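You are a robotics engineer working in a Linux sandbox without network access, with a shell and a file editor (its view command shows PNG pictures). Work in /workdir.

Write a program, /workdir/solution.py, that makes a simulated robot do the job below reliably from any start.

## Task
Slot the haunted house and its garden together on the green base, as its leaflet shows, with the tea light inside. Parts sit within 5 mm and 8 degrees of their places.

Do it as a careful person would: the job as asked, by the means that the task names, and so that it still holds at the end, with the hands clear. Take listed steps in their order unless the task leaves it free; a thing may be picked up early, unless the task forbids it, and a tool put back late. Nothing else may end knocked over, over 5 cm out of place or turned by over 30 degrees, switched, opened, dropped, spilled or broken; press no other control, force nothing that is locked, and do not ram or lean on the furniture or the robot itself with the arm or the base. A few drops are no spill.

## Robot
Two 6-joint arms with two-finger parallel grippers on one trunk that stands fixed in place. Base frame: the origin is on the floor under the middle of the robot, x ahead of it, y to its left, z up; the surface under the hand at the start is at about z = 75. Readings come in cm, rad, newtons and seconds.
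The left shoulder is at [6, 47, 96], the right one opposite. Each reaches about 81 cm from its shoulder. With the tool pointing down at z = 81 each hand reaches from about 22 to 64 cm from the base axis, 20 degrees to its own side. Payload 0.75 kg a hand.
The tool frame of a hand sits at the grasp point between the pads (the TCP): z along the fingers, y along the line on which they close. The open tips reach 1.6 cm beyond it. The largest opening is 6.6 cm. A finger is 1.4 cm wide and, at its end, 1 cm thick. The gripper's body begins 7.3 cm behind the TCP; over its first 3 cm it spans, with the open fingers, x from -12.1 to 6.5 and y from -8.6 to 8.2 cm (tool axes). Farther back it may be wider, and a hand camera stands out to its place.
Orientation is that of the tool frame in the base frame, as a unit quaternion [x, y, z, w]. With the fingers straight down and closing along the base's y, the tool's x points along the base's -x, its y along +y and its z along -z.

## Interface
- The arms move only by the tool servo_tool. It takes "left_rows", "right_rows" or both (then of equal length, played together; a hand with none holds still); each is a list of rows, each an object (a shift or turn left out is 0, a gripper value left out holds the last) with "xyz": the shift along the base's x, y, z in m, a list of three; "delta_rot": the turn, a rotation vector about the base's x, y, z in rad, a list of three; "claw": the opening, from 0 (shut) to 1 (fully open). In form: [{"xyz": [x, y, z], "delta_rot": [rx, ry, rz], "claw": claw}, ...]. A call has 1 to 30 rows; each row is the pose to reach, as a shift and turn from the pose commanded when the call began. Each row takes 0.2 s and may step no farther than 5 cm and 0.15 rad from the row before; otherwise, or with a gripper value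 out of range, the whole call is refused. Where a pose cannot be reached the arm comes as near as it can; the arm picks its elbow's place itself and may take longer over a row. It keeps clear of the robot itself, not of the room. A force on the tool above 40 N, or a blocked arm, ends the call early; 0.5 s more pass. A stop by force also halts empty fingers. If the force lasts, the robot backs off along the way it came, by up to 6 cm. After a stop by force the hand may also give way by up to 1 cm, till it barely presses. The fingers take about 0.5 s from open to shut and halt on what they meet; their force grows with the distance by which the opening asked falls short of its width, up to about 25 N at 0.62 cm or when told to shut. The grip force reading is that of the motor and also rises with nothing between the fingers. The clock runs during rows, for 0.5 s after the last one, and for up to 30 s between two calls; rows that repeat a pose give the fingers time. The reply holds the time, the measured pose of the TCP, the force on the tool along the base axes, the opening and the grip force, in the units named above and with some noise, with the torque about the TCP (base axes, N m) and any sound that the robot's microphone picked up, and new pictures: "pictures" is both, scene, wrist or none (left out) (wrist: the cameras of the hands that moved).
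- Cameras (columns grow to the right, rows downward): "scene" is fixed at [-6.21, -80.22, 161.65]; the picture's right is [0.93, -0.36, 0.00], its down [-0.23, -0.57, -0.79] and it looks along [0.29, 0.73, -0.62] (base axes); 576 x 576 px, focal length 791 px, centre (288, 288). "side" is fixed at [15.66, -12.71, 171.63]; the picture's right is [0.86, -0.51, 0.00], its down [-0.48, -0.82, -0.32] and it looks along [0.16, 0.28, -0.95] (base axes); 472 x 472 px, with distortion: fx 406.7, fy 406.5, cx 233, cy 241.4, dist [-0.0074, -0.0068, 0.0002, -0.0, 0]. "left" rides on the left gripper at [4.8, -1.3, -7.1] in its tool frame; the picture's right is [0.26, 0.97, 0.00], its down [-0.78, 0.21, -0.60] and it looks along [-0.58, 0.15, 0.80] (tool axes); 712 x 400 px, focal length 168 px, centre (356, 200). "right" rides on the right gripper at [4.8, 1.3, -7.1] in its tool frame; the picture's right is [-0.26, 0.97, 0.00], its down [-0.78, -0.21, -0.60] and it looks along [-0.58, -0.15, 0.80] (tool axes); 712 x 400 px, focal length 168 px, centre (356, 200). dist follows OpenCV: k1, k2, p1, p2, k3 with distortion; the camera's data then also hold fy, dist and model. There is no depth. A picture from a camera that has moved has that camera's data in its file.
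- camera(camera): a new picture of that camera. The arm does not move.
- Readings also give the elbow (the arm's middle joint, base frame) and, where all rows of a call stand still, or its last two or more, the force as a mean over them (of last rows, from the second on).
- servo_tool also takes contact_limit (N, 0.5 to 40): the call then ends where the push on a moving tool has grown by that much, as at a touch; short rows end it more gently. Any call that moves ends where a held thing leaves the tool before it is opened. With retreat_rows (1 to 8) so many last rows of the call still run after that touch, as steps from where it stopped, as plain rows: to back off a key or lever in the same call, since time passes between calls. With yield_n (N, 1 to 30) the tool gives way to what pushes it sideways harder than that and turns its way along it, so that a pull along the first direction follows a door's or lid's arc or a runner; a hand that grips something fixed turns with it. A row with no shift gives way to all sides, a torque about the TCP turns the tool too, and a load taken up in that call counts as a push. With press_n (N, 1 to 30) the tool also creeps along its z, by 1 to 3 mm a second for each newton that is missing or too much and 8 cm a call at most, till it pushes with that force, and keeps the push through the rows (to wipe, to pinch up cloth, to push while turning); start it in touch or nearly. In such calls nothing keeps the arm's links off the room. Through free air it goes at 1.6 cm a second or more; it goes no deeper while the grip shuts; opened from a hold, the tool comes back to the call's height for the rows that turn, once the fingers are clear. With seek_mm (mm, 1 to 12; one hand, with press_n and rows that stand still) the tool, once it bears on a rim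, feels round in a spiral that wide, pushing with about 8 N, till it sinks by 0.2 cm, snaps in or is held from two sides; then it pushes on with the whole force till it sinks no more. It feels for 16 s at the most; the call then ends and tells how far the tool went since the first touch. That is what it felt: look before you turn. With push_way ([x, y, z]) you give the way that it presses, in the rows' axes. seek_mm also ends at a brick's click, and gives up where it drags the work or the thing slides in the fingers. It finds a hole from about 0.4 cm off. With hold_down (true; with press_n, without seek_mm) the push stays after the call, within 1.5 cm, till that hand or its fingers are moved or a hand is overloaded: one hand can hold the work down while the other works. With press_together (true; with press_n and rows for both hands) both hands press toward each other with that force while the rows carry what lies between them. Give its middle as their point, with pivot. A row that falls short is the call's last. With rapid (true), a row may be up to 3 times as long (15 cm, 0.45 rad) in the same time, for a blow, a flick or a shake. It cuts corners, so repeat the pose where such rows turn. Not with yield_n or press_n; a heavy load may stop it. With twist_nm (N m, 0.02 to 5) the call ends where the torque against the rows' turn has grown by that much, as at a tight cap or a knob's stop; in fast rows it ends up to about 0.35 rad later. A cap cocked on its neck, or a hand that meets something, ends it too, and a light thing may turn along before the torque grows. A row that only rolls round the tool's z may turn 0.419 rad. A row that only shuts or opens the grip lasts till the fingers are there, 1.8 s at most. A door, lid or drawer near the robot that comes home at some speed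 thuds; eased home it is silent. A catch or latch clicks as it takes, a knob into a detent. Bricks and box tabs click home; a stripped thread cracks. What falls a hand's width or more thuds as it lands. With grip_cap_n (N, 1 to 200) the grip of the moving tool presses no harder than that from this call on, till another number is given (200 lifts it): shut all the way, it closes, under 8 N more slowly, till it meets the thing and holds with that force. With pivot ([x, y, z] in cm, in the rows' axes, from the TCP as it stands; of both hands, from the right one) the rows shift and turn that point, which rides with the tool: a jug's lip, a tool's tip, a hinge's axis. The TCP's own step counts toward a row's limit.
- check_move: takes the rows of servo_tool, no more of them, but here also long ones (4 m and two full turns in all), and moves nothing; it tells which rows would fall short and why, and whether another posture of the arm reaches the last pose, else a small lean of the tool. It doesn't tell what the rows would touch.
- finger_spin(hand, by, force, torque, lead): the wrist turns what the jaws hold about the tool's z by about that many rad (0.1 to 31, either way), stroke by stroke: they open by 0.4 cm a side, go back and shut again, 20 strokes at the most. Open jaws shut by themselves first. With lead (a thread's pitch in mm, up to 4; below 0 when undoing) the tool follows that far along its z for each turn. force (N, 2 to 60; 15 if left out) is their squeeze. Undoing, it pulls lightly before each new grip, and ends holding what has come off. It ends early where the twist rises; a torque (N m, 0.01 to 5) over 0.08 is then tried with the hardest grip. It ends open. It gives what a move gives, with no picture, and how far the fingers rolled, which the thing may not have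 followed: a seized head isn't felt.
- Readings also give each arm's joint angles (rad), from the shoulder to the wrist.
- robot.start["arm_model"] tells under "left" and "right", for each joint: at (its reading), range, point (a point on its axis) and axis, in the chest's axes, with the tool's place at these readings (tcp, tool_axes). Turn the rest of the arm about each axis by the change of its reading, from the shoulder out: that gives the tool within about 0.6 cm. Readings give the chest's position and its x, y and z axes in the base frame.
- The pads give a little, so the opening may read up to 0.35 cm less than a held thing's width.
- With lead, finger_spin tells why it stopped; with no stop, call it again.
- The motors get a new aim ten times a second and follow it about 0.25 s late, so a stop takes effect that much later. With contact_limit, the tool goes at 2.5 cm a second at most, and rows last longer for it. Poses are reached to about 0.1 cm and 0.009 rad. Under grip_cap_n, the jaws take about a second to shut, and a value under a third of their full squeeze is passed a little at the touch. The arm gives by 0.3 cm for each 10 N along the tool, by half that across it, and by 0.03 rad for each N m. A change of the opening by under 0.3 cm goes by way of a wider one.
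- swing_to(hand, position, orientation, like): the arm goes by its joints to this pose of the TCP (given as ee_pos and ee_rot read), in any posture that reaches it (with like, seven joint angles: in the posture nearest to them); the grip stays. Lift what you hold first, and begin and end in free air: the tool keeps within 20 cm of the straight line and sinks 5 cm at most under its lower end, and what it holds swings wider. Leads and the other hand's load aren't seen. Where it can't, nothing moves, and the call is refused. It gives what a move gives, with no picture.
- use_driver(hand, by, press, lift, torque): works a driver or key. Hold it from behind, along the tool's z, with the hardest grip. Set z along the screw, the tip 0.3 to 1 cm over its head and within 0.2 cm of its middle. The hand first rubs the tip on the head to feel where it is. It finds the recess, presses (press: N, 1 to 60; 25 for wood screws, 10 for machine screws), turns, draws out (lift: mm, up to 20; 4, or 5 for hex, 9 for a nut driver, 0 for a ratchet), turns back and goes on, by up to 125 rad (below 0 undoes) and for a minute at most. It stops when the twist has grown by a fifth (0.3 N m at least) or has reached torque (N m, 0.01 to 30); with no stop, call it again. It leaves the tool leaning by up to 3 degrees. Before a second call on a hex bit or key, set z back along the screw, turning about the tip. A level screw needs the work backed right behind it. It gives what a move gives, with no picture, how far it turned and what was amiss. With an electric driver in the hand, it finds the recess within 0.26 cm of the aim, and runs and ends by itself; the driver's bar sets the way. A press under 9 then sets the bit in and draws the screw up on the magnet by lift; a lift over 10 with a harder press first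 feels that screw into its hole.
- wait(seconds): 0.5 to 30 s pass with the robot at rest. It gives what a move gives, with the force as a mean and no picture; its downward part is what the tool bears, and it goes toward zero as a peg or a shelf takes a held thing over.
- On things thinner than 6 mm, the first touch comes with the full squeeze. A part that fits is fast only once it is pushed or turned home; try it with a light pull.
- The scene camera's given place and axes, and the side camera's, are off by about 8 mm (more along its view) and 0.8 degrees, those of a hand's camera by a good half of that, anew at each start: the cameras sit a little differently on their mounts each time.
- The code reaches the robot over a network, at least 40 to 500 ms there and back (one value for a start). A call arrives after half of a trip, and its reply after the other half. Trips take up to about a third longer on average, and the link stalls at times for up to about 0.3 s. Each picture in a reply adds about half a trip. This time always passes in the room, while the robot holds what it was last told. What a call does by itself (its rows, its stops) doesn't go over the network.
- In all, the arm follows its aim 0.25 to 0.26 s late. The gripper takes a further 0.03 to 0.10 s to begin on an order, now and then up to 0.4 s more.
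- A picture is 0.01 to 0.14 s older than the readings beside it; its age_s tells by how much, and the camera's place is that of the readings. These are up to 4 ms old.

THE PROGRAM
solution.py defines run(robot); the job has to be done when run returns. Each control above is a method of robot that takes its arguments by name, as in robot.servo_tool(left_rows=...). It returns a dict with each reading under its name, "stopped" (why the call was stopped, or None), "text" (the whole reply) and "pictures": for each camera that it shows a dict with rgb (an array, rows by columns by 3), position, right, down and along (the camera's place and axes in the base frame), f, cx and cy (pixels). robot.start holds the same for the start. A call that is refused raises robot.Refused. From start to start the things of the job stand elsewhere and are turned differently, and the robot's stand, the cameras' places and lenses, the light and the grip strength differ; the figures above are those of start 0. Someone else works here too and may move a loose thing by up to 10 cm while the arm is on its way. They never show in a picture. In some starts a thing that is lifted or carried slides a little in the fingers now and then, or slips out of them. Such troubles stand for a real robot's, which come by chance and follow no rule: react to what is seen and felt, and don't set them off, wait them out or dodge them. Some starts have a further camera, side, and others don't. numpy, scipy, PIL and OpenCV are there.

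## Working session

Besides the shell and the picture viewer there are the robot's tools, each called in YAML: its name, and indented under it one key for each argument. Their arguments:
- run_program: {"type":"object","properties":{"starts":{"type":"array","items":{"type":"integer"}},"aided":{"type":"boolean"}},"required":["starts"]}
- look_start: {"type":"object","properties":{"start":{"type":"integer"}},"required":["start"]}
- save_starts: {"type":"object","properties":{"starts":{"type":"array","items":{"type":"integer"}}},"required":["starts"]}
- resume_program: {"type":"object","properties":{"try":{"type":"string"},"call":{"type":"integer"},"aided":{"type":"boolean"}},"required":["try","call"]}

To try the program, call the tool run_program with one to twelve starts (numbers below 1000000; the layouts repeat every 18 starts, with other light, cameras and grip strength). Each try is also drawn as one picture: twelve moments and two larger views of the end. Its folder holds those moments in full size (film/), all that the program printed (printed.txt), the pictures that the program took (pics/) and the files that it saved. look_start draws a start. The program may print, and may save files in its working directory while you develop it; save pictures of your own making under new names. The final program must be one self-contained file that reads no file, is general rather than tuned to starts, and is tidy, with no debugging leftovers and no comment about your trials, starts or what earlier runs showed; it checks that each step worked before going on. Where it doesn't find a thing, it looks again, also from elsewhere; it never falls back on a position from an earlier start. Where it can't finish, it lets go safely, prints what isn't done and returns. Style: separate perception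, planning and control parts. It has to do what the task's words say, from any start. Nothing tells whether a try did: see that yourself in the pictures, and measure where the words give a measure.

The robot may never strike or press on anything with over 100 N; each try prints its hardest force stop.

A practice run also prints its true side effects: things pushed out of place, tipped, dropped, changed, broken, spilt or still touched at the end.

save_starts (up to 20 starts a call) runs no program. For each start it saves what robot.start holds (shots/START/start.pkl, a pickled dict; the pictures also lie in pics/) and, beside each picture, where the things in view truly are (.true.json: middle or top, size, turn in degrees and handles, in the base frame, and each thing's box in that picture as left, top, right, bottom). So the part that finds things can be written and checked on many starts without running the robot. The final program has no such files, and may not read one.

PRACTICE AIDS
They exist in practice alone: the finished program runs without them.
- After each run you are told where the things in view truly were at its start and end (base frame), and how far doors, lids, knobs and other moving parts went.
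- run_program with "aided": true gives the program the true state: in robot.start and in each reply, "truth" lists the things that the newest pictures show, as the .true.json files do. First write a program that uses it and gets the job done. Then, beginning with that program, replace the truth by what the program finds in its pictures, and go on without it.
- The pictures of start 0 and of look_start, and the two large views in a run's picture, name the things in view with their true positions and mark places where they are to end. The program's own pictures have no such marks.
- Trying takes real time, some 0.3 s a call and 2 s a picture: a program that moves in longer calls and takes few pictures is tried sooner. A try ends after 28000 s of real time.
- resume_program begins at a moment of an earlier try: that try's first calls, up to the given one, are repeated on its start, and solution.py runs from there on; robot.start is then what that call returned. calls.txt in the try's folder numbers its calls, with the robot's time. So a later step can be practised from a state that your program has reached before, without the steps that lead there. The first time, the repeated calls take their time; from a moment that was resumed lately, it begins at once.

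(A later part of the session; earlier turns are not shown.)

```bash
cd /workdir; cat dev/src/m3*.py
```

```text
# ==================================================================================================
# Planning
# ==================================================================================================

FREE = 2.5
ROOMY, TIGHT = np.array([1.0, 1.3, 1.5]), np.array([0.35, 0.7, 0.5])
STEEPEST = 52.0
UNSTEADY = ("roof", "bat")
TABLE = box(-50, 150, -150, 150, TABLE_Z - 10, TABLE_Z, HIDDEN)
UNSEEN = (box(0, 150, -150, 150, TABLE_Z, TABLE_Z + 13, HIDDEN), box(58, 150, -150, 150, TABLE_Z, 101, HIDDEN))
ROOM_WALL = box(-100, 150, 59, 100, 0, 200, HIDDEN)
NEIGHBOURS = box(-20, 30, -60, -17, -BOARD, 3.0, HIDDEN)
GRIP_AXES = pose(yaw=90, roll=180)
HAND_DOWN = pose(yaw=180, roll=180)


class Setback(Exception):
    """A step did not work out, and the part has to be looked at afresh."""


def outline_points(solids, pitch):
    points = np.concatenate([np.r_[solid.corners, solid.edge_point] for solid in solids])
    return points[np.unique(np.round(points / pitch), axis=0, return_index=True)[1]]


FINGER_POINTS = {sign: np.r_[FINGERS[sign][0].corners, outline_points(FINGERS[sign], 1.0)] for sign in (-1, 1)}
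PALM_POINTS = {side: outline_points([*PALM, CAMERA_HOUSING[side]], 1.5) for side in SIDES}
FOREARM_POINTS = outline_points([FOREARM], 3.0)


def other(side):
    return SIDES[1 - SIDES.index(side)]


def reachable(chain, tool):
    """The joints for a tool pose, if they stay off their limits and off a straight elbow or wrist."""
    joints = chain.solve(tool)
    if joints is None or joints[4] < 0.3 or stretch(chain, tool) > 0.98:
        return None
    return joints if within_limits(chain, joints, 0.14) else None


def within_limits(chain, joints, margin):
    return bool((joints > chain.limits[:, 0] + margin).all() and (joints < chain.limits[:, 1] - margin).all())


def stretch(chain, tool):
    """The share of the arm's length that a tool pose takes."""
    length = np.linalg.norm(chain.elbow - chain.shoulder) + np.linalg.norm(chain.wrist - chain.elbow)
    return np.linalg.norm(apply(tool @ inverse(chain.tool), chain.wrist) - chain.shoulder) / length


def from_blocks(blocks, points):
    """The least distance of points from convex blocks, each (frame's inverse, solid, margin)."""
    return min(solid.distance(apply(frame, points)).min() - margin for frame, solid, margin in blocks)


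class Obstacles:
    """What one arm has to keep clear of: the ground, the robot's body and the things."""

    def __init__(self, world, side, without=None, with_other_arm=True):
        self.side, self.chain, self.error = side, world.chains[side], world.error(side)
        self.ground = [(np.eye(4), TABLE, 0.0)]
        self.ground += [(inverse(world.frame(name)), SHAPES[name].solids[0], 0.0)
                        for name in BOARDS if name in world.local]
        self.body = [(np.eye(4), STAND, 0.0)]
        self.body += [(pose(*-chain.shoulder), solid, 0.0) for chain in world.chains.values() for solid in ARM_FOOT]
        self.blocks = [(np.eye(4), solid, 0.0) for solid in UNSEEN]
        if "leaflet" in world.local:
            self.blocks = [(inverse(world.frame("leaflet")), SHAPES["leaflet"].solids[0], 0.0),
                           (inverse(world.frame("garden rack")), NEIGHBOURS, 0.0)]
        self.blocks.append((np.eye(4), ROOM_WALL, 0.0))
        clouds = [np.zeros((1, 4))]
        for name in world.things():
            if SHAPES[name].kind != "fixture" and name != without and world.parent[name] != side:
                points = apply(world.frame(name), SHAPES[name].points)
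                unsteady = name in UNSTEADY and world.parent[name] == "base" and name != SUPPORT.get(without)
                clouds.append(np.c_[points, np.full(len(points), 0.4 * unsteady)])
        self.points, self.margins = np.split(np.concatenate(clouds), [3], axis=1)
        self.tree = cKDTree(self.points)
        if with_other_arm:
            self.add_arm(world, other(side))

    def add_arm(self, world, side):
        tool = world.frame(side)
        self.blocks += [(inverse(tool @ local), solid, 0.5) for solid, local in hand_solids(side, world.gaps[side])]
        self.blocks.append((inverse(world.chains[side].forearm(world.true_joints(side))), FOREARM, 1.5))

    def part_clearance(self, name, frame):
        points = apply(frame, SHAPES[name].points[::2])
        return min(from_blocks(self.ground + self.body + self.blocks, points),
                   self.tree.query(points, distance_upper_bound=6)[0].min())

    def from_hand(self, tool, gap, points, margins=0.0):
        """The least distance of points from the hand."""
        points = apply(inverse(tool), points)
        near = (np.abs(points - [-3, 0, -10]) < [14, 13, 16]).all(1)
        points, margins = points[near], np.broadcast_to(margins, near.shape)[near]
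        return min((solid.distance(points - local[:3, 3]) - margins).min(initial=np.inf)
                   for solid, local in hand_solids(self.side, gap))

    def clearances(self, joints, gap):
        """The least distances of hand and forearm from the ground, the body and the things.

        The robot guards its body by its readings, so the hand has to be clear of it by these as well.
        """
        tool = self.chain.forward(joints)
        hand = np.concatenate([PALM_POINTS[self.side]] +
                              [FINGER_POINTS[sign] + [0, sign * gap / 2, 0] for sign in (-1, 1)])
        arm = np.r_[apply(tool, hand), apply(self.chain.forearm(joints), FOREARM_POINTS)]
        body = from_blocks(self.body, arm)
        if body < FREE + 2:
            body = min(body, from_blocks(self.body, apply(self.chain.forward(joints - self.error), hand)))
        things = min(from_blocks(self.blocks, arm), self.from_hand(tool, gap, self.points, self.margins[:, 0]))
        return np.array([from_blocks(self.ground, arm), body, things])

    def clearance(self, joints, gap):
        return self.clearances(joints, gap).min()


class Traveller:
    """Finds ways through free air for one arm and what it holds, while its fingers go to a `gap`."""

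    def __init__(self, world, side, gap=None, with_other_arm=True):
        self.chain, self.start = world.chains[side], world.true_joints(side)
        self.gaps = [world.gaps[side]] + ([gap] if gap and abs(gap - world.gaps[side]) > 0.3 else [])
        self.obstacles = Obstacles(world, side, with_other_arm=with_other_arm)
        self.load = world.held(side)
        self.grip = world.local.get(self.load)

    def clearance(self, joints):
        least = min(self.obstacles.clearance(joints, gap) for gap in self.gaps)
        if self.load:
            least = min(least, self.obstacles.part_clearance(self.load, self.chain.forward(joints) @ self.grip))
        return least

    def raised(self, tool, height, slant=0.0):
        """The joints for a pose this much higher, drawn towards the shoulder where the reach is short."""
        inward = unit((self.chain.shoulder - tool[:3, 3]) * [1, 1, 0])
        for draw in (0, 0.05, 0.12, 0.25, 0.5, 1.0):
            lifted = moved(tool, height * (UP + slant + draw * inward))
            if stretch(self.chain, lifted) < 0.986 - 0.0012 * min(height, 10):
                joints = self.chain.solve(lifted)
                if joints is not None and within_limits(self.chain, joints, 0.1):
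                    return joints
        return None

    def slant(self, tool):
        """The sideways shift for each cm of height with which hand and load rise most freely from a pose."""
        def crowding(slant):
            rises = [self.raised(tool, height, slant) for height in (1, 2, 3, 4.5, 6, 8)]
            return sum(9 if joints is None else max(1.8 - self.clearance(joints), 0) ** 2 for joints in rises)

        backwards = tool[:3, 2] / tool[2, 2] - UP
        return min((0 * backwards, backwards / 2, backwards), key=crowding)

    def free_above(self, tool, least=0.0, slant=0.0):
        """The joints for the lowest pose above a tool pose that lies in free air, or else the freest."""
        best = (-np.inf, None)
        for height in np.arange(least, least + 17, 1.0):
            joints = self.raised(tool, height, slant)
            if joints is not None:
                best = max(best, (min(self.clearance(joints), FREE), joints), key=lambda entry: entry[0])
                if best[0] >= FREE:
                    break
        return best[1]

    def _is_clear(self, stations, needed):
        for start, end in zip(stations, stations[1:]):
            count = int(np.abs((end - start) * [60, 60, 45, 25, 25, 12]).max() / 1.5) + 2
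            shares = np.random.default_rng(0).permutation(np.linspace(0, 1, count))
            if any(self.clearance(start + share * (end - start)) < needed for share in shares):
                return False
        return True

    def route(self, goal):
        """Stations in joint space that lead to the goal, by way of higher poses or a detour if need be."""
        needed = min(FREE - 0.5, self.clearance(self.start) - 0.3, self.clearance(goal) - 0.3)
        draws = np.random.default_rng(0).standard_normal((16, 6)) * [0.3, 0.2, 0.3, 0.3, 0.3, 0.3]
        high = [0.5, 0, 0, 0.5, 0.5, 0.5] * (self.start + goal) + [0, -0.3, 1.7, 0, 0, 0]
        detours = [[parking(self.chain)], *([joints] for joints in high + draws
                                            if joints[4] > 0.3 and within_limits(self.chain, joints, 0.14))]
        for between, height in itertools.product([[], *detours], (0, 92, 97, 102, 108, 114)):
            tops = [self.raised(tool, height - tool[2, 3]) if height > (tool := self.chain.forward(end))[2, 3]
                    else end for end in (self.start, goal)]
            if all(top is not None for top in tops):
                stations = [self.start, tops[0], *between, tops[1], goal]
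                if self._is_clear(stations, needed):
                    return stations[1:]
        return None


def parking(chain):
    """The joints at which an arm is out of the other's way."""
    return chain.solve(moved(HAND_DOWN, chain.shoulder + [24, -np.sign(chain.shoulder[1]) * 8, 10]))


@dataclass
class Place:
    """A pose for a part, given in a parent, and the heights over it at which the part enters a guide."""

    parent: str
    local: np.ndarray
    entries: tuple = (0.0,)
    final: bool = False

    def frame(self, world):
        return world.frame(self.parent) @ self.local


def final_place(name):
    parent = SUPPORT.get(name, "base")
    local = inverse(STEPS.get(parent, np.eye(4))) @ STEPS[name]
    return Place(parent, local, ENTRIES.get(name, (TAB_DEPTH,)), True)


class Descent:
    """The way of a held part down to a place: at a slant while it is high, and then straight.

    `aside` shifts the aim across the part.
    """

    def __init__(self, world, name, place):
        self.world, self.name, self.place = world, name, place
        self.side, self.grip = world.parent[name], world.local[name]
        self.clear, self.slant, self.aside = place.entries[0] + 1.0, 0.0, 0.0
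        traveller = Traveller(world, self.side, with_other_arm=False)
        self.slant = traveller.slant(self.tool(self.clear))
        self.top = traveller.free_above(self.tool(self.clear), 1, self.slant)

    def tool(self, height):
        """The tool's pose that has the part this high over its place."""
        shift = height * UP + max(height - self.clear, 0) * self.slant
        frame = moved(self.place.frame(self.world) @ pose(x=self.aside), shift)
        return frame @ inverse(self.world.local[self.name])

    def joints(self, height):
        joints = self.world.chains[self.side].solve(self.tool(height))
        if joints is None:
            raise Setback("the place is out of reach")
        return joints

    def height(self):
        return self.world.frame(self.name)[2, 3] - self.place.frame(self.world)[2, 3]

    def foot(self):
        """The part's lowest end in the tool frame."""
        return self.world.local[self.name] @ pose(z=SHAPES[self.name].foot[1])


def pad(name):
    """The point of the tool that comes to a part's hold."""
    return TIP - 0.5 * SHAPES[name].round * UP


def hold_of(name, grip):
    _, y, z = apply(grip, pad(name))
    holds = SHAPES[name].waists if edgewise(name, grip) else SHAPES[name].pinches
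    return min(holds, key=lambda hold: np.hypot(hold.y - y, hold.z - z))


def opening(name, grip, releasing=False):
    """The gap with which the fingers come to a part, or leave it."""
    width = hold_of(name, grip).width
    return min(MAX_GAP, width + ((1.8, 1.1) if width > PLY else (1.6, 0.8))[releasing])


@functools.cache
def grips(name, fallen):
    """The ways to take a part, each as a grip and a cost.

    A plate that lies flat is taken by its edges, with the lower corner of the slanting finger tips.
    """
    shape = SHAPES[name]
    if shape.kind == "plate" and fallen:
        return [(pose(0, hold.y, hold.z, pitch=sign * slope, roll=180) @
                 pose(*[0.49 * sign * np.sign(90 - slope), 0, 0] - TIP), hold.cost)
                for hold in shape.waists for sign in (-1, 1) for slope in (33, 39, 45, 51, 57, 72, 90, 108, 126)]
    limit = 162 if shape.kind == "pumpkin" or fallen else 45
    return [(pose(0, hold.y, hold.z, pitch=twist, roll=tilt) @ GRIP_AXES @ pose(*-pad(name)),
             hold.cost + abs(twist) / 4)
            for hold in shape.pinches for twist in ((0, -22, 22, -44, 44) if shape.kind == "pumpkin" else (0,))
            for tilt in range(-limit, limit + 1, 18 if twist else 9)]


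def spins(name):
    """The turns about its own z that leave a part as it is."""
    return [pose(yaw=yaw) for yaw in range(0, 360, 15 if SHAPES[name].round else 180)]


def levelled(name, frame):
    """The pose of a round part, spun so that its y is level."""
    rise = frame[2, :2]
    if SHAPES[name].round and np.linalg.norm(rise) > 0.2:
        return frame @ pose(yaw=np.degrees(np.arctan2(rise[1], rise[0])))
    return frame


class Handling:
    """Rates the ways in which the arms can take a part from a pose or leave it there."""

    def __init__(self, world, name, frame, taking):
        self.name, self.frame, self.chains = name, levelled(name, frame), world.chains
        self.taking, self.steepest = taking, STEEPEST + 13 * (world.parent[name] in SIDES)
        self.obstacles = {side: Obstacles(world, side, name, with_other_arm=False) for side in SIDES}
        self.own = apply(self.frame, SHAPES[name].points)
        self.spun, self.reached, self.rated = self.frame @ np.array(spins(name)), {}, {}

    def postures(self, side, grip):
        """The spins at which an arm reaches a grip, each with a cost that leaves out the obstacles."""
        chain, key = self.chains[side], (side, grip.tobytes())
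        if key not in self.reached:
            tools, found = self.spun @ grip, []
            leans = np.degrees(np.arccos(np.clip(-tools[:, 2, 2], -1, 1)))
            for index in np.flatnonzero((leans < self.steepest) & (np.abs(tools[:, 2, 1]) < 0.4)):
                tool = tools[index]
                if (joints := reachable(chain, tool)) is not None:
                    strains = [leans[index] / 25, tool[2, 1] / 0.12, joints[5] / 3.5,
                               max(stretch(chain, tool) - 0.94, 0) / 0.03, max(0.7 - joints[4], 0) / 0.3]
                    found.append((np.square(strains).sum(), joints, self.spun[index]))
            self.reached[key] = sorted(found, key=lambda entry: entry[0])
        return self.reached[key]

    def best(self, side, grip):
        """The least cost of a grip, and the part's pose with the spin that gives it."""
        key, best = (side, grip.tobytes()), (np.inf, None)
        if key not in self.rated:
            for cost, joints, frame in self.postures(side, grip):
                if cost < best[0]:
                    cost += self._crowding(side, joints, frame, grip, best[0] - cost)
                    best = min(best, (cost, frame), key=lambda entry: entry[0])
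            self.rated[key] = best
        return self.rated[key]

    def _crowding(self, side, joints, frame, grip, bound):
        """The cost of the tightest spots on the way straight up from a grip."""
        obstacles, least, cost = self.obstacles[side], np.full(3, np.inf), 0.0
        tool, gap = frame @ grip, opening(self.name, grip, not self.taking)
        away = -tool[:3, 2] if edgewise(self.name, grip) else UP
        for height in (0, 1.5, 3.5, 6, 9):
            joints = self.chains[side].solve(moved(tool, height * UP)) if height else joints
            if joints is None:
                return cost if height > 6 else np.inf
            least = np.minimum(least, obstacles.clearances(joints, gap))
            if least.min() < -0.1 or obstacles.from_hand(moved(tool, height * away), gap, self.own) < 0.03:
                return np.inf
            cost = ([2, 8, 5] * np.maximum(ROOMY - least, 0) ** 2 + 30 * np.maximum(TIGHT - least, 0)).sum()
            if cost > bound:
                break
        return cost


def best_leg(source, target, choices, limit=np.inf):
    """The cheapest of the (side, grip, cost) choices that suits both ends, as (cost, side, grip).

    Where none is cheaper than the limit, that is returned, with no side and no grip.
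    """
    ends, bounds, best = [end for end in (source, target) if end], [], (limit, None, None)
    for side, grip, cost in choices:
        if cost < limit and all(end.postures(side, grip) for end in ends):
            bounds.append((cost + sum(end.postures(side, grip)[0][0] for end in ends), side, grip, cost))
    for bound, side, grip, cost in sorted(bounds, key=lambda entry: entry[0]):
        if bound < best[0]:
            for end in ends:
                cost += end.best(side, grip)[0] if cost < best[0] else 0
            best = min(best, (cost, side, grip), key=lambda entry: entry[0])
    return best


def spare_slots(world, name):
    """Free slots or holes of the base in which a part can stand for a while."""
    shape = SHAPES[name]
    half, lowest = shape.foot
    places = {"plate": [Place("base", pose(x, y, -TAB_DEPTH - lowest), (TAB_DEPTH,))
                        for x, y, length in sorted(SLOTS["base"], key=lambda slot: -slot[2]) if length >= half],
              "pumpkin": [Place("base", pose(x, y), (PEG,)) for x, y in HOLES["base"]]}.get(shape.kind, [])
    obstacles = Obstacles(world, SIDES[0], name, with_other_arm=False)
    return [place for place in places
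            if obstacles.tree.query(apply(place.frame(world), shape.points))[0].min() > 0.8]


def spare_ground(world, name, boards=BOARDS):
    """Free, even spots on the boards where a part can lie for a while."""
    shape, found = SHAPES[name], []
    obstacles = Obstacles(world, SIDES[0], name, with_other_arm=False)
    support = 2.0 if shape.round else shape.radius - 1.5
    for board in boards:
        half_x, half_y = SHAPES[board].corners.max(0)[:2] - support - 0.5
        pits = [(x, y + along) for x, y, half in SLOTS[board] for along in np.linspace(-half, half, 7)]
        pits += [*HOLES[board], *([(3, 0), *arc(3, 0, 2)] if board == "base" else [])]
        for spot in itertools.product(np.arange(-half_x, half_x, 1.0), np.arange(-half_y, half_y, 1.0)):
            centre = apply(world.frame(board), [*spot, 1.5])
            room = obstacles.tree.query(centre)[0] - shape.radius
            if room > 2.4 and (not shape.round or np.linalg.norm(np.subtract(pits, spot), axis=1).min() > 1.9):
                far = max(np.linalg.norm(centre - world.chains[side].shoulder) for side in SIDES)
                found.append((far - 2 * min(room, 5), board, spot, centre))
    kept = []
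    for _, board, spot, centre in sorted(found, key=lambda entry: entry[0]):
        if len(kept) < 5 and all(np.linalg.norm(centre - entry[2]) > 6 for entry in kept):
            kept.append((board, spot, centre))
    tips = {"pumpkin": shape.rests[1:], "plate": (90,)}.get(shape.kind, shape.rests[:1 + tipped(world.frame(name))])
    rests = [resting(shape, tip, yaw) for tip in tips for yaw in (range(0, 360, 90) if tip else (0,))]
    finger_room = 0.3 * (shape.kind == "plate")
    return [Place(board, pose(*spot, finger_room) @ rest) for board, spot, _ in kept for rest in rests]


def above_free_spot(world, name):
    """Joints from which a held part can be lowered on to a free spot just as it hangs, or None."""
    side, shape = world.parent[name], SHAPES[name]
    traveller = Traveller(world, side, with_other_arm=False)
    bottom = np.r_[world.centre(name)[:2], apply(world.frame(name), shape.corners)[:, 2].min()]
    for place in spare_ground(world, name):
        tool = moved(world.frame(side), apply(place.frame(world), shape.centre) - bottom)
        joints = reachable(traveller.chain, tool)
        if joints is not None and traveller.obstacles.clearance(joints, MAX_GAP) > 0:
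            return traveller.free_above(tool, 2)
    return None


@dataclass
class Transfer:
    """One arm takes a part from `source` with a grip and leaves it at a place."""

    cost: float
    side: str
    grip: np.ndarray
    source: np.ndarray
    place: Place


RELAY_COST = 7.0
STRANDED = 40.0


def built_up(world, name):
    """A copy of the world in which the steps before that of a part are done."""
    later = world.copy()
    for part in itertools.takewhile(lambda part: part != name, STEPS):
        later.put(part, "base", STEPS[part], SEATED)
    return later


def plan_transfer(world, name, failed=(), later=None):
    """The next move of a part: to its final place or, where no grip serves both ends, to a spare one.

    Grips like the `failed` (side, grip) cost more. Given a `later` world, the part is set aside on a rack.
    """
    def surcharge(side, grip):
        return 3 * sum(side == hand and np.abs(to_twist(inverse(grip) @ tried) / spread(1, 12)).max() < 1
                       for hand, tried in failed)

    def choices(frame):
        return [(side, grip, cost + surcharge(side, grip)) for side in SIDES for grip, cost in grips(name, tipped(frame))]

    def stops():
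        if not later:
            yield from ((place, RELAY_COST) for place in spare_slots(world, name))
        if SHAPES[name].kind != "plate" or tipped(world.frame(name)):
            yield from ((place, RELAY_COST + 4) for place in spare_ground(world, name, BOARDS[bool(later):]))

    holder = world.parent[name] if world.parent[name] in SIDES else None
    first = [(holder, inverse(world.local[name]), 0)] if holder else choices(world.frame(name))
    source = None if holder else Handling(world, name, world.frame(name), True)
    final = final_place(name)
    goal = Handling(later or world, name, final.frame(later or world), False)
    best = (np.inf,) * 5 if later else (*best_leg(source, goal, first), goal, final)
    for place, detour in stops():
        if best[0] < detour + 4:
            break
        stop = Handling(world, name, place.frame(world), True)
        cost, side, grip = best_leg(source, stop, first, best[0] - detour - 2)
        if side and (holder or mismatch(SHAPES[name], stop.frame, source.frame) > 1):
            onward = Handling(later, name, place.frame(world), True) if later else stop
            second = choices(onward.frame)
            from_above = [(hand, way, price + angle_between(way[:3, 2], -UP) / 3) for hand, way, price in second]
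            rest, last, _ = best_leg(onward, goal, second, best[0] - detour - cost)
            cost += detour + (rest if last else STRANDED + best_leg(onward, None, from_above)[0])
            best = min(best, (cost, side, grip, stop, place), key=lambda option: option[0])
    cost, side, grip, target, place = best
    if not np.isfinite(cost):
        return None
    local = inverse(world.frame(place.parent)) @ target.best(side, grip)[1]
    return Transfer(cost, side, grip, source and source.best(side, grip)[1], replace(place, local=local))


def hemmed_in(world, name):
    """Whether a part had better be set aside before the others go up round it."""
    later = built_up(world, name)
    left = plan_transfer(later, name)
    if left and left.cost < 25:
        return False
    aside = plan_transfer(world, name, later=later)
    return bool(aside) and (not left or aside.cost + 5 < left.cost)


def sight_line(side):
    """A frame at a hand's camera whose z points at the part of the picture that the fingers leave free."""
    return pose(*CAMERA_MOUNT[side][:3, 3], pitch=-12)


def viewpoints(world, side, target, obstacles, elevations=(25, 42, 60), distances=(17, 22, 29)):
    """For each direction, the nearest reachable and free pose from which a camera looks at a point."""
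    for elevation, azimuth in itertools.product(elevations, range(0, 360, 30)):
        for distance, spin in itertools.product(distances, (180, 0, 90, -90)):
            sight = pose(*target, yaw=azimuth, pitch=-90 - elevation) @ pose(z=-distance, yaw=spin)
            tool = sight @ inverse(sight_line(side))
            joints = reachable(world.chains[side], tool)
            if (joints is not None and abs(joints[3]) < 1.4 and stretch(world.chains[side], tool) < 0.96 and
                    obstacles.clearance(joints, MAX_GAP) > FREE + 0.7):
                yield joints
                break


def blur_left(world, side, joints, name):
    """How uncertain a part's corners would still be after a look from these joints."""
    twin = world.supposing(side, joints)
    twin.gaps[side] = MAX_GAP
    edges = visible_edges(twin, View(twin, side), name)
    weight = edges.weight * np.where(edges.known.all(1), 1, 0.5)
    weight *= min(1.0, INDEPENDENT_EDGES / (weight.sum() + 1e-9))
    shape = SHAPES[name]
    carry = adjoint(pose(*shape.centre))
    prior = carry @ np.diag(spread((0.3 if shape.round else 0.1, 0.3, 0.3), 4) ** 2) @ carry.T
    after = np.linalg.inv(np.linalg.inv(prior) + (edges.rows.T * weight) @ edges.rows / EDGE_NOISE ** 2)
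    corners = shape.corners * [0, 0, 1] if shape.round else shape.corners
    pull = np.concatenate([np.broadcast_to(np.eye(3), (len(corners), 3, 3)), -skew(corners)], axis=2)
    return np.sqrt(np.einsum("nij,jk,nik->", pull, after, pull) / len(corners))


def best_viewpoints(world, side, name, obstacles):
    """Joints from which an arm can look at a part, the most telling first."""
    target, now = world.centre(name), world.true_joints(side)
    found = list(viewpoints(world, side, target, obstacles))
    if world.gaps[side] > MAX_GAP - 0.5 and obstacles.clearance(now, MAX_GAP) > FREE:
        found.append(now)
    return sorted(found, key=lambda joints: blur_left(world, side, joints, name) + 0.008 * np.abs(joints - now).max())


def search_viewpoint(world, side, spot, taken, distances):
    """Joints from which an arm looks closely down at a spot, away from the camera places already taken."""
    chain, now = world.chains[side], world.true_joints(side)

    def cost(joints):
        camera = apply(chain.forward(joints), CAMERA_MOUNT[side][:3, 3])
        apart = min([np.linalg.norm(camera - place) for place in taken] + [14])
        return np.abs(joints - now).max() - apart / 3 + np.linalg.norm(camera - spot) / 3

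    obstacles = Obstacles(world, side, with_other_arm=False)
    return min(viewpoints(world, side, spot, obstacles, (45, 60, 75), distances), key=cost, default=None)
```

```bash
cd /workdir; cat dev/src/m4*.py; cat dev/lk.py; cat dev/q1.py; cat dev/devblock.py
```

```text
# ==================================================================================================
# Control
# ==================================================================================================

DEAD_BAND = np.array([4.6, 13.0, 6.2, 2.6, 2.3, 5.3]) / 1000
SCATTER = np.array([2.2, 2.5, 3.0, 2.2, 2.6, 3.2]) / 1000
ENCODER_STEP = 0.00153
ROW_SHIFT, ROW_TURN, ROWS_PER_CALL = 3.5, 0.125, 21
STIFFNESS = 12.0
HARDEST_PUSH = 13.0


class Arms:
    """Moves the arms through joint angles, and takes up the play of each joint as it reverses.

    `aim` holds the readings at which an arm would rest if nothing touched it, and `play` how far each
    joint's command stands off that.
    """

    def __init__(self, robot, world):
        self.robot, self.world, self.reply = robot, world, robot.start
        self.aim = dict(world.joints)
        self.play = {side: np.zeros(6) for side in SIDES}

    def _call(self, **arguments):
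        try:
            self.reply = self.robot.servo_tool(**arguments)
        except self.robot.Refused as refusal:
            raise Setback(f"a move was refused ({refusal})") from refusal
        self.world.read(self.reply)
        return self.reply

    def pictures(self, sides):
        """Views of the hands' cameras, with the arms at rest."""
        reply = self._call(pictures="wrist", **{side + "_rows": [{"xyz": [0, 0, 0]}] for side in sides})
        self.world.age()
        return [View(self.world, side, reply["pictures"][side]) for side in sides]

    def push(self, side):
        """The force in N with which a hand presses down, the joints' friction included."""
        return self.reply[side + "_wrist_force"][2]

    def grip(self, side, gap):
        self._call(**{side + "_rows": [{"xyz": [0, 0, 0], "claw": gap / MAX_GAP}] * 2})

    def _send(self, side, commands, gap=None, **options):
        """Plays commanded joints, from the present ones on. Returns whether nothing stopped the arm."""
        chain, tools = self.world.chains[side], []
        for last, command in zip(commands, commands[1:]):
            step = to_twist(inverse(chain.forward(last)) @ chain.forward(command))
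            count = int(max(np.linalg.norm(step[:3]) / 4.2, np.linalg.norm(step[3:]) / 0.14)) + 1
            tools += [chain.forward(joints) for joints in np.linspace(last, command, count + 1)[1:]]
        origin = chain.forward(commands[0])
        for first in range(0, len(tools), ROWS_PER_CALL):
            batch = tools[first:first + ROWS_PER_CALL]
            rows = [{"xyz": list((tool - origin)[:3, 3] / 100),
                     "delta_rot": list(to_twist(tool @ inverse(origin))[3:])} for tool in batch]
            if gap is not None:
                rows[0]["claw"] = gap / MAX_GAP
            if self._call(**{side + "_rows": rows}, **options)["stopped"]:
                return False
            origin = batch[-1]
        return True

    def follow(self, side, path, gap=None, pressing=False, **options):
        """Takes an arm through true joints, one for each row. Returns whether nothing stopped it.

        When pressing, the arm is taken to stand off its aim by contact rather than by friction.
        """
        before, play = self.world.joints[side], self.play[side]
        aim = self.aim[side] if pressing else before
        commands = [aim + play]
        for joints in path - self.world.error(side):
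            moving = np.abs(joints - aim) > 0.45 * ENCODER_STEP
            play = np.where(moving, np.sign(joints - aim) * DEAD_BAND, play)
            aim = np.where(moving, joints, aim)
            commands.append(aim + play)
        done = self._send(side, commands, gap, **options)
        after = self.world.joints[side]
        if not pressing:
            stuck = np.abs(after - before) < 1.5 * ENCODER_STEP
            play = np.where(stuck, np.clip(commands[-1] - after, -DEAD_BAND, DEAD_BAND), play)
        self.aim[side] = aim if pressing and done and "short by" not in self.reply["text"] else after
        self.play[side] = play if done else np.zeros(6)
        return done

    def relax(self, side):
        """Takes the push off an arm, so that nothing springs when the fingers open."""
        self._send(side, [self.aim[side] + self.play[side], self.world.joints[side]])
        self.aim[side], self.play[side] = self.world.joints[side], np.zeros(6)

    def travel(self, side, stations, gap=None):
        """Goes through stations in joint space at an even pace, and ends gently."""
        chain, last, path = self.world.chains[side], self.world.true_joints(side), []
        for station in stations:
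            tools = [chain.forward(joints) for joints in np.linspace(last, station, 25)]
            steps = np.array([to_twist(inverse(first) @ second) for first, second in zip(tools, tools[1:])])
            rows = 24 * (np.linalg.norm(steps.reshape(-1, 2, 3), axis=2) / [ROW_SHIFT, ROW_TURN]).max()
            if rows > 0.02:
                path += list(np.linspace(last, station, int(rows) + 2)[1:])
            last = station
        path = path or [last]
        if len(path) > 2:
            path.insert(-1, 0.3 * path[-2] + 0.7 * path[-1])
        for rows in (path, [last]):
            if not self.follow(side, rows, gap):
                break
            if (miss := np.linalg.norm(self.miss(side, chain.forward(last))[:3])) < 2.5 or miss > 5:
                return miss < 2.5
        return False

    def line(self, side, tool, pace=1.0, pressing=False, **options):
        """Moves the tool straight to a pose, by `pace` cm a row."""
        chain = self.world.chains[side]
        start = chain.forward(self.aim[side] + self.world.error(side)) if pressing else self.world.frame(side)
        step = to_twist(inverse(start) @ tool)
        count = int(max(np.linalg.norm(step[:3]) / pace, np.linalg.norm(step[3:]) / 0.06)) + 1
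        path = [chain.solve(start @ from_twist(step * share)) for share in np.linspace(0, 1, count + 1)[1:]]
        return all(joints is not None for joints in path) and self.follow(side, path, None, pressing, **options)

    def touch_down(self, side, most, force):
        """Lowers the tool in short steps, by so much at most, till it presses with about this force."""
        start = self.world.frame(side)
        for depth in np.arange(0.2, most + 0.1, 0.2):
            if self.push(side) < force:
                self.line(side, moved(start, -depth * UP), pressing=True)

    def draw_out(self, side, height):
        """Lifts what a hand grips and, if it sticks, rocks it to and fro. Returns whether it came free."""
        start = self.world.frame(side)
        for aside in (0, 0.4, -0.4, 0.8, -0.8):
            self.line(side, moved(start, height * UP + aside * start[:3, 1]), 0.4, pressing=True)
            if self.push(side) > -HARDEST_PUSH + 4 or self.world.frame(side)[2, 3] > start[2, 3] + 0.7 * height:
                return True
        self.relax(side)
        return False

    def miss(self, side, tool, about=np.eye(4)):
        """The twist that is left to a tool pose, in a frame that rides with the tool."""
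        return to_twist(inverse(self.world.frame(side) @ about) @ tool @ about)

    def dip(self, side, depth, **options):
        """Lowers the tool by the shoulder alone, so that no other joint adds its scatter."""
        return self.follow(side, [self.world.chains[side].swung(self.world.true_joints(side), -depth)], **options)

    def _correction(self, side, miss, effect):
        """The turns that best remove a miss, given that each joint that moves adds some scatter."""
        options = []
        for chosen in itertools.product((0, 1), repeat=6):
            used = effect * chosen
            turns = np.linalg.solve(used.T @ used + np.eye(6) / 0.15 ** 2, used.T @ miss)
            scatter = SCATTER * np.where(turns * self.play[side] < 0, 1.4, 1)
            options.append((((used @ turns - miss) ** 2).sum() + ((used * scatter) ** 2).sum(), turns))
        return min(options, key=lambda option: option[0])[1]

    def settle(self, side, tool, about, tolerance, tries=4, dipping=False):
        """Corrects by the joint readings. Returns the miss that is left, in units of the tolerance.

        Before dipping, a miss along the arc of the shoulder counts by its height alone.
        """
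        world = self.world
        for attempt in range(tries + 1):
            miss, scale = self.miss(side, tool, about), np.diag(1 / tolerance)
            effect = adjoint(inverse(world.frame(side) @ about)) @ world.chains[side].twists(world.true_joints(side))
            if dipping:
                scale[:, 2] -= (np.arange(6) != 2) * effect[:, 1] / effect[2, 1] / tolerance
            left = np.abs(scale @ miss).max()
            if attempt and self.push(side) > HARDEST_PUSH:
                self.relax(side)
                return np.inf
            if left < 1 or attempt == tries:
                return left
            if np.linalg.norm(miss[:3]) > 0.8 or np.linalg.norm(miss[3:]) > 0.1:
                self.line(side, tool, 0.7)
            else:
                turns = self._correction(side, scale @ miss, scale @ effect)
                if not turns.any():
                    return left
                self.follow(side, [world.true_joints(side) + turns])
import sys;sys.path.insert(0,'dev')
import eng
from eng import *
model=pickle.load(open('/workdir/dev/model.pkl','rb'))
CH={a:Chain(model[a],np.array([0,0,96.])) for a in SIDES}
def rundir(r):
    a,_,b=str(r).partition('.');return glob.glob(f'/workdir/runs/{int(a):03d}_start{b or "*"}')[0]
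def log(r): return {e['n']:e for e in pickle.load(open(rundir(r)+'/log.pkl','rb'))}
def looks(r,want=None):
    with open(rundir(r)+'/looks.pkl','rb') as f:
        while True:
            try: L=pickle.load(f)
            except EOFError: return
            if want is None or L['n'] in want: yield L
def world_of(snap):
    w=World.__new__(World);w.__dict__.update({k:copy.copy(v) for k,v in snap.items()});w.chains=CH;return w
def views_of(L,w):
    g=dict(w.gain);out=[]
    for s,png in L['views']:
        v=View(w,s);v.rgb=cv2.imdecode(png,1).astype(np.float32)*g.get(s,np.float32(1));v.blur=blur_of(v.rgb);out.append(v)
    return out
def rel(T): return f"{T[:3,3]} {np.degrees(to_twist(T)[3:])}"
def crop_at(w,v,name,hw=110,hh=75):
    c=v.project(apply(inverse(w.frame(eye(v.side),v))@w.frame(name,v),SHAPES[name].centre))
    x=int(np.clip(c[0],hw,712-hw));y=int(np.clip(c[1],hh,400-hh));return (x-hw,y-hh,x+hw,y+hh)
if __name__=='__main__':
    # lk.py run n,n,n cols mode(full|crop|raw|both) [scale]
    ims=[];lab=[];mode=sys.argv[4];sc=int(sys.argv[5]) if len(sys.argv)>5 else (1 if mode=='full' else 3)
    want=sys.argv[2].split(',')
    for L in looks(sys.argv[1],[int(x.rstrip('lr')) for x in want]):
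        w=world_of(L['after'])
        for v in views_of(L,w):
            if not (str(L['n']) in want or f"{L['n']}{v.side[0]}" in want): continue
            f=L['focus'] if L['focus'] in w.local else 'base'
            c=None if mode=='full' else crop_at(w,v,f,330//sc,225//sc)
            if mode in('raw','both'): ims.append(overlay(w,v,[],sc,c));lab.append(f"{L['n']}{v.side[0]}")
            if mode!='raw': ims.append(overlay(w,v,w.things()+[v.side],sc,c));lab.append(f"{L['n']}{v.side[0]}")
    cv2.imwrite('/workdir/dev/a.png',mont(ims,int(sys.argv[3]),1,lab))
import sys;sys.path.insert(0,'dev')
from lk import *
L=log(sys.argv[1]);side=sys.argv[2]
for n in range(int(sys.argv[3]),int(sys.argv[4])+1):
    e=L.get(n)
    if e is None: continue
    if n==int(sys.argv[3]) and len(sys.argv)>5: print(e.keys())
    r=e.get('reply',e)
    rows=e.get('args',{}).get(side+'_rows') if 'args' in e else None
    print(n,r.get('time_s'),r.get(side+'_ee_pos'),'F',r.get(side+'_wrist_force'),'T',r.get(side+'_wrist_torque'),'gap',r.get(side+'_finger_gap'),r.get(side+'_gripper_force'),len(rows) if rows else None,np.round(np.array(rows[-1]['xyz'])*100,2) if rows else '',(r.get('stopped') or '')[:70])


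# ---- development hooks ----
import os, pickle, time, json, traceback
np.set_printoptions(precision=2, suppress=True, linewidth=200)
_CFG = json.load(open('/workdir/dev/cfg.json'))
_S = dict(n=0, t=0, log=[], looks=[], truth=None, cpu=0)
_print = print
def _trace(*a):
    with open('trace.txt', 'a') as o: _print(*a, file=o)
def print(*a, **k): _trace(*a); _print(*a, **k)
def say(*a): _trace(f"[{_S['n']} {_S['t']:.0f}s]", *a)
class _Robot:
    def __init__(s, robot): s.r = robot; s.start = robot.start; s.Refused = robot.Refused
    def __getattr__(s, name):
        def call(**k):
            rep = getattr(s.r, name)(**k); _S['n'] += 1; _S['t'] = rep.get('time_s', _S['t'])
            if rep.get('truth'): _S['truth'] = rep['truth']
            _S['log'].append(dict(n=_S['n'], name=name, args=k, **{a: b for a, b in rep.items() if a != 'pictures'}))
            if rep.get('stopped'): say('   STOP', str(rep['stopped'])[:110])
            t = rep.get('text', '')
            for line in t.split('\n'):
                if 'sound' in line.lower() or 'short' in line.lower() or 'heard' in line.lower(): say('   TEXT', line[:200])
            return rep
        return call
def _snap(w):
    return {k: copy.copy(v) for k, v in w.__dict__.items() if k != 'chains'}
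_track0 = track
def track(world, view, name):
    r = _track0(world, view, name)
    view.__dict__.setdefault('seen', {})[name] = (round(float(r.amount)), round(float(r.share), 2))
    return r
_best0 = track_best
def track_best(world, views, name, *a):
    r = _best0(world, views, name, *a)
    for v, s in zip(views, r): v.__dict__.setdefault('seen', {})[name] = (round(float(s.amount)), round(float(s.share), 2))
    return r
_pictures0 = Arms.pictures
def _pictures(self, sides):
    views = _pictures0(self, sides)
    _S['looks'].append(dict(n=_S['n'], before=_snap(self.world), views=[(v.side, cv2.imencode('.png', self.reply['pictures'][v.side]['rgb'])[1]) for v in views], truth=self.reply.get('truth')))
    return views
Arms.pictures = _pictures
def _rel(T): return f"{T[:3,3]} {np.degrees(to_twist(T)[3:])}"
def _logged(f, held):
    def g(self, *a, **k):
        _S['depth'] = _S.get('depth', 0) + 1
        try: r = f(self, *a, **k)
        finally: _S['depth'] -= 1
        if _S['depth'] or not _S['looks']: return r
        w = self.world; L = _S['looks'][-1]; focus = a[0] if held else k.get('focus')
        L.update(after=_snap(w), focus=focus, seen=[dict(v.seen) for v in self.views])
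        with open('looks.pkl', 'ab') as o: pickle.dump(L, o)
        _S['looks'].clear()
        msg = ' | '.join(f"{v.side[0]}: base {v.seen.get('base')}" + (f" F {v.seen.get(focus)}" if focus else '') for v in self.views)
        if focus and focus in w.local:
            msg += f"  in base {_rel(w.within(focus, 'base'))}"
            if w.parent[focus] in SIDES: msg += f" tip {pinch_frame(w, focus)[:3,3]} lean {angle_between(w.local[focus][:3,2], -UP):.0f} {r}"
        bad = [(v.side[0], n, s) for v in self.views for n, s in v.seen.items() if s[0] > 35 and s[1] < 0.35 and n != focus]
        say('   look', msg, bad or '')
        return r
    return g
Job.look = _logged(Job.look, False); Job.look_at_load = _logged(Job.look_at_load, True)
_find0 = find
def find(world, views, name, *a, **k):
    t = time.process_time(); r = _find0(world, views, name, *a, **k)
    say('   find', name, len(views), r, f"{world.parent[name]} {_rel(world.frame(name))} tilt {angle_between(world.frame(name)[:3,2], UP):.0f}" if r else '', f"{time.process_time() - t:.1f}s")
    return r
def _wrap(cls, name, show=lambda *a, **k: '', after=None):
    f = getattr(cls, name, None)
    if f is None: return
    def g(self, *a, **k):
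        if show: say(name, show(self, *a, **k))
        r = f(self, *a, **k)
        if after: say(' ', name, '->', after(self, r, *a, **k))
        return r
    setattr(cls, name, g)
exec(open('/workdir/dev/hooks.py').read())
def run(robot):
    R = _Robot(robot)
    if _CFG.get('state'):
        R.start = dict(robot.start); R.start['pictures'] = {a: dict(f=168, cx=356, cy=200, rgb=np.zeros((400, 712, 3))) for a in SIDES}
        R.start.setdefault('arm_model', pickle.load(open('/workdir/dev/model.pkl', 'rb')))
    job = Job(R); steps = list(STEPS); t0 = time.process_time()
    fit0 = job.fit
    def fit(name, *a, **k):
        if _CFG.get('only') and name not in _CFG['only']: return job.in_place(name)
        if _CFG.get('state') and job.in_place(name) and not k.get('unsure'): return True
        pickle.dump(dict(world=_snap(job.world), aim=job.arms.aim, play=job.arms.play, extra={k: v for k, v in job.__dict__.items() if k not in ('world', 'arms', 'views', 'sightings', 'fit', 'survey', 'pair_pumpkins')}), open(f"state_{_S['n']}.pkl", 'wb'))
        say('=====', name, k or ''); return fit0(name, *a, **k)
    job.fit = fit
    if _CFG.get('state'):
        st = pickle.load(open(_CFG['state'], 'rb')); job.world.__dict__.update(st['world']); job.world.read(robot.start)
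        job.arms.aim, job.arms.play = st['aim'], st['play']; job.__dict__.update(st['extra']); job.survey = job.pair_pumpkins = lambda: None; globals()['hemmed_in'] = lambda *a: False
        _S['n'] = int(_CFG['state'].split('_')[-1][:-4])
    try: exec(open(_CFG['exp']).read(), globals() | dict(job=job, world=job.world, arms=job.arms, G=globals())) if _CFG.get('exp') else job.run()
    except Exception: print('\n'.join(l[:160] for l in traceback.format_exc().split('\n') if '^^' not in l))
    finally:
        pickle.dump(_S['log'], open('log.pkl', 'wb')); say('cpu', time.process_time() - t0)
        pickle.dump(_snap(job.world), open('end.pkl', 'wb'))
```

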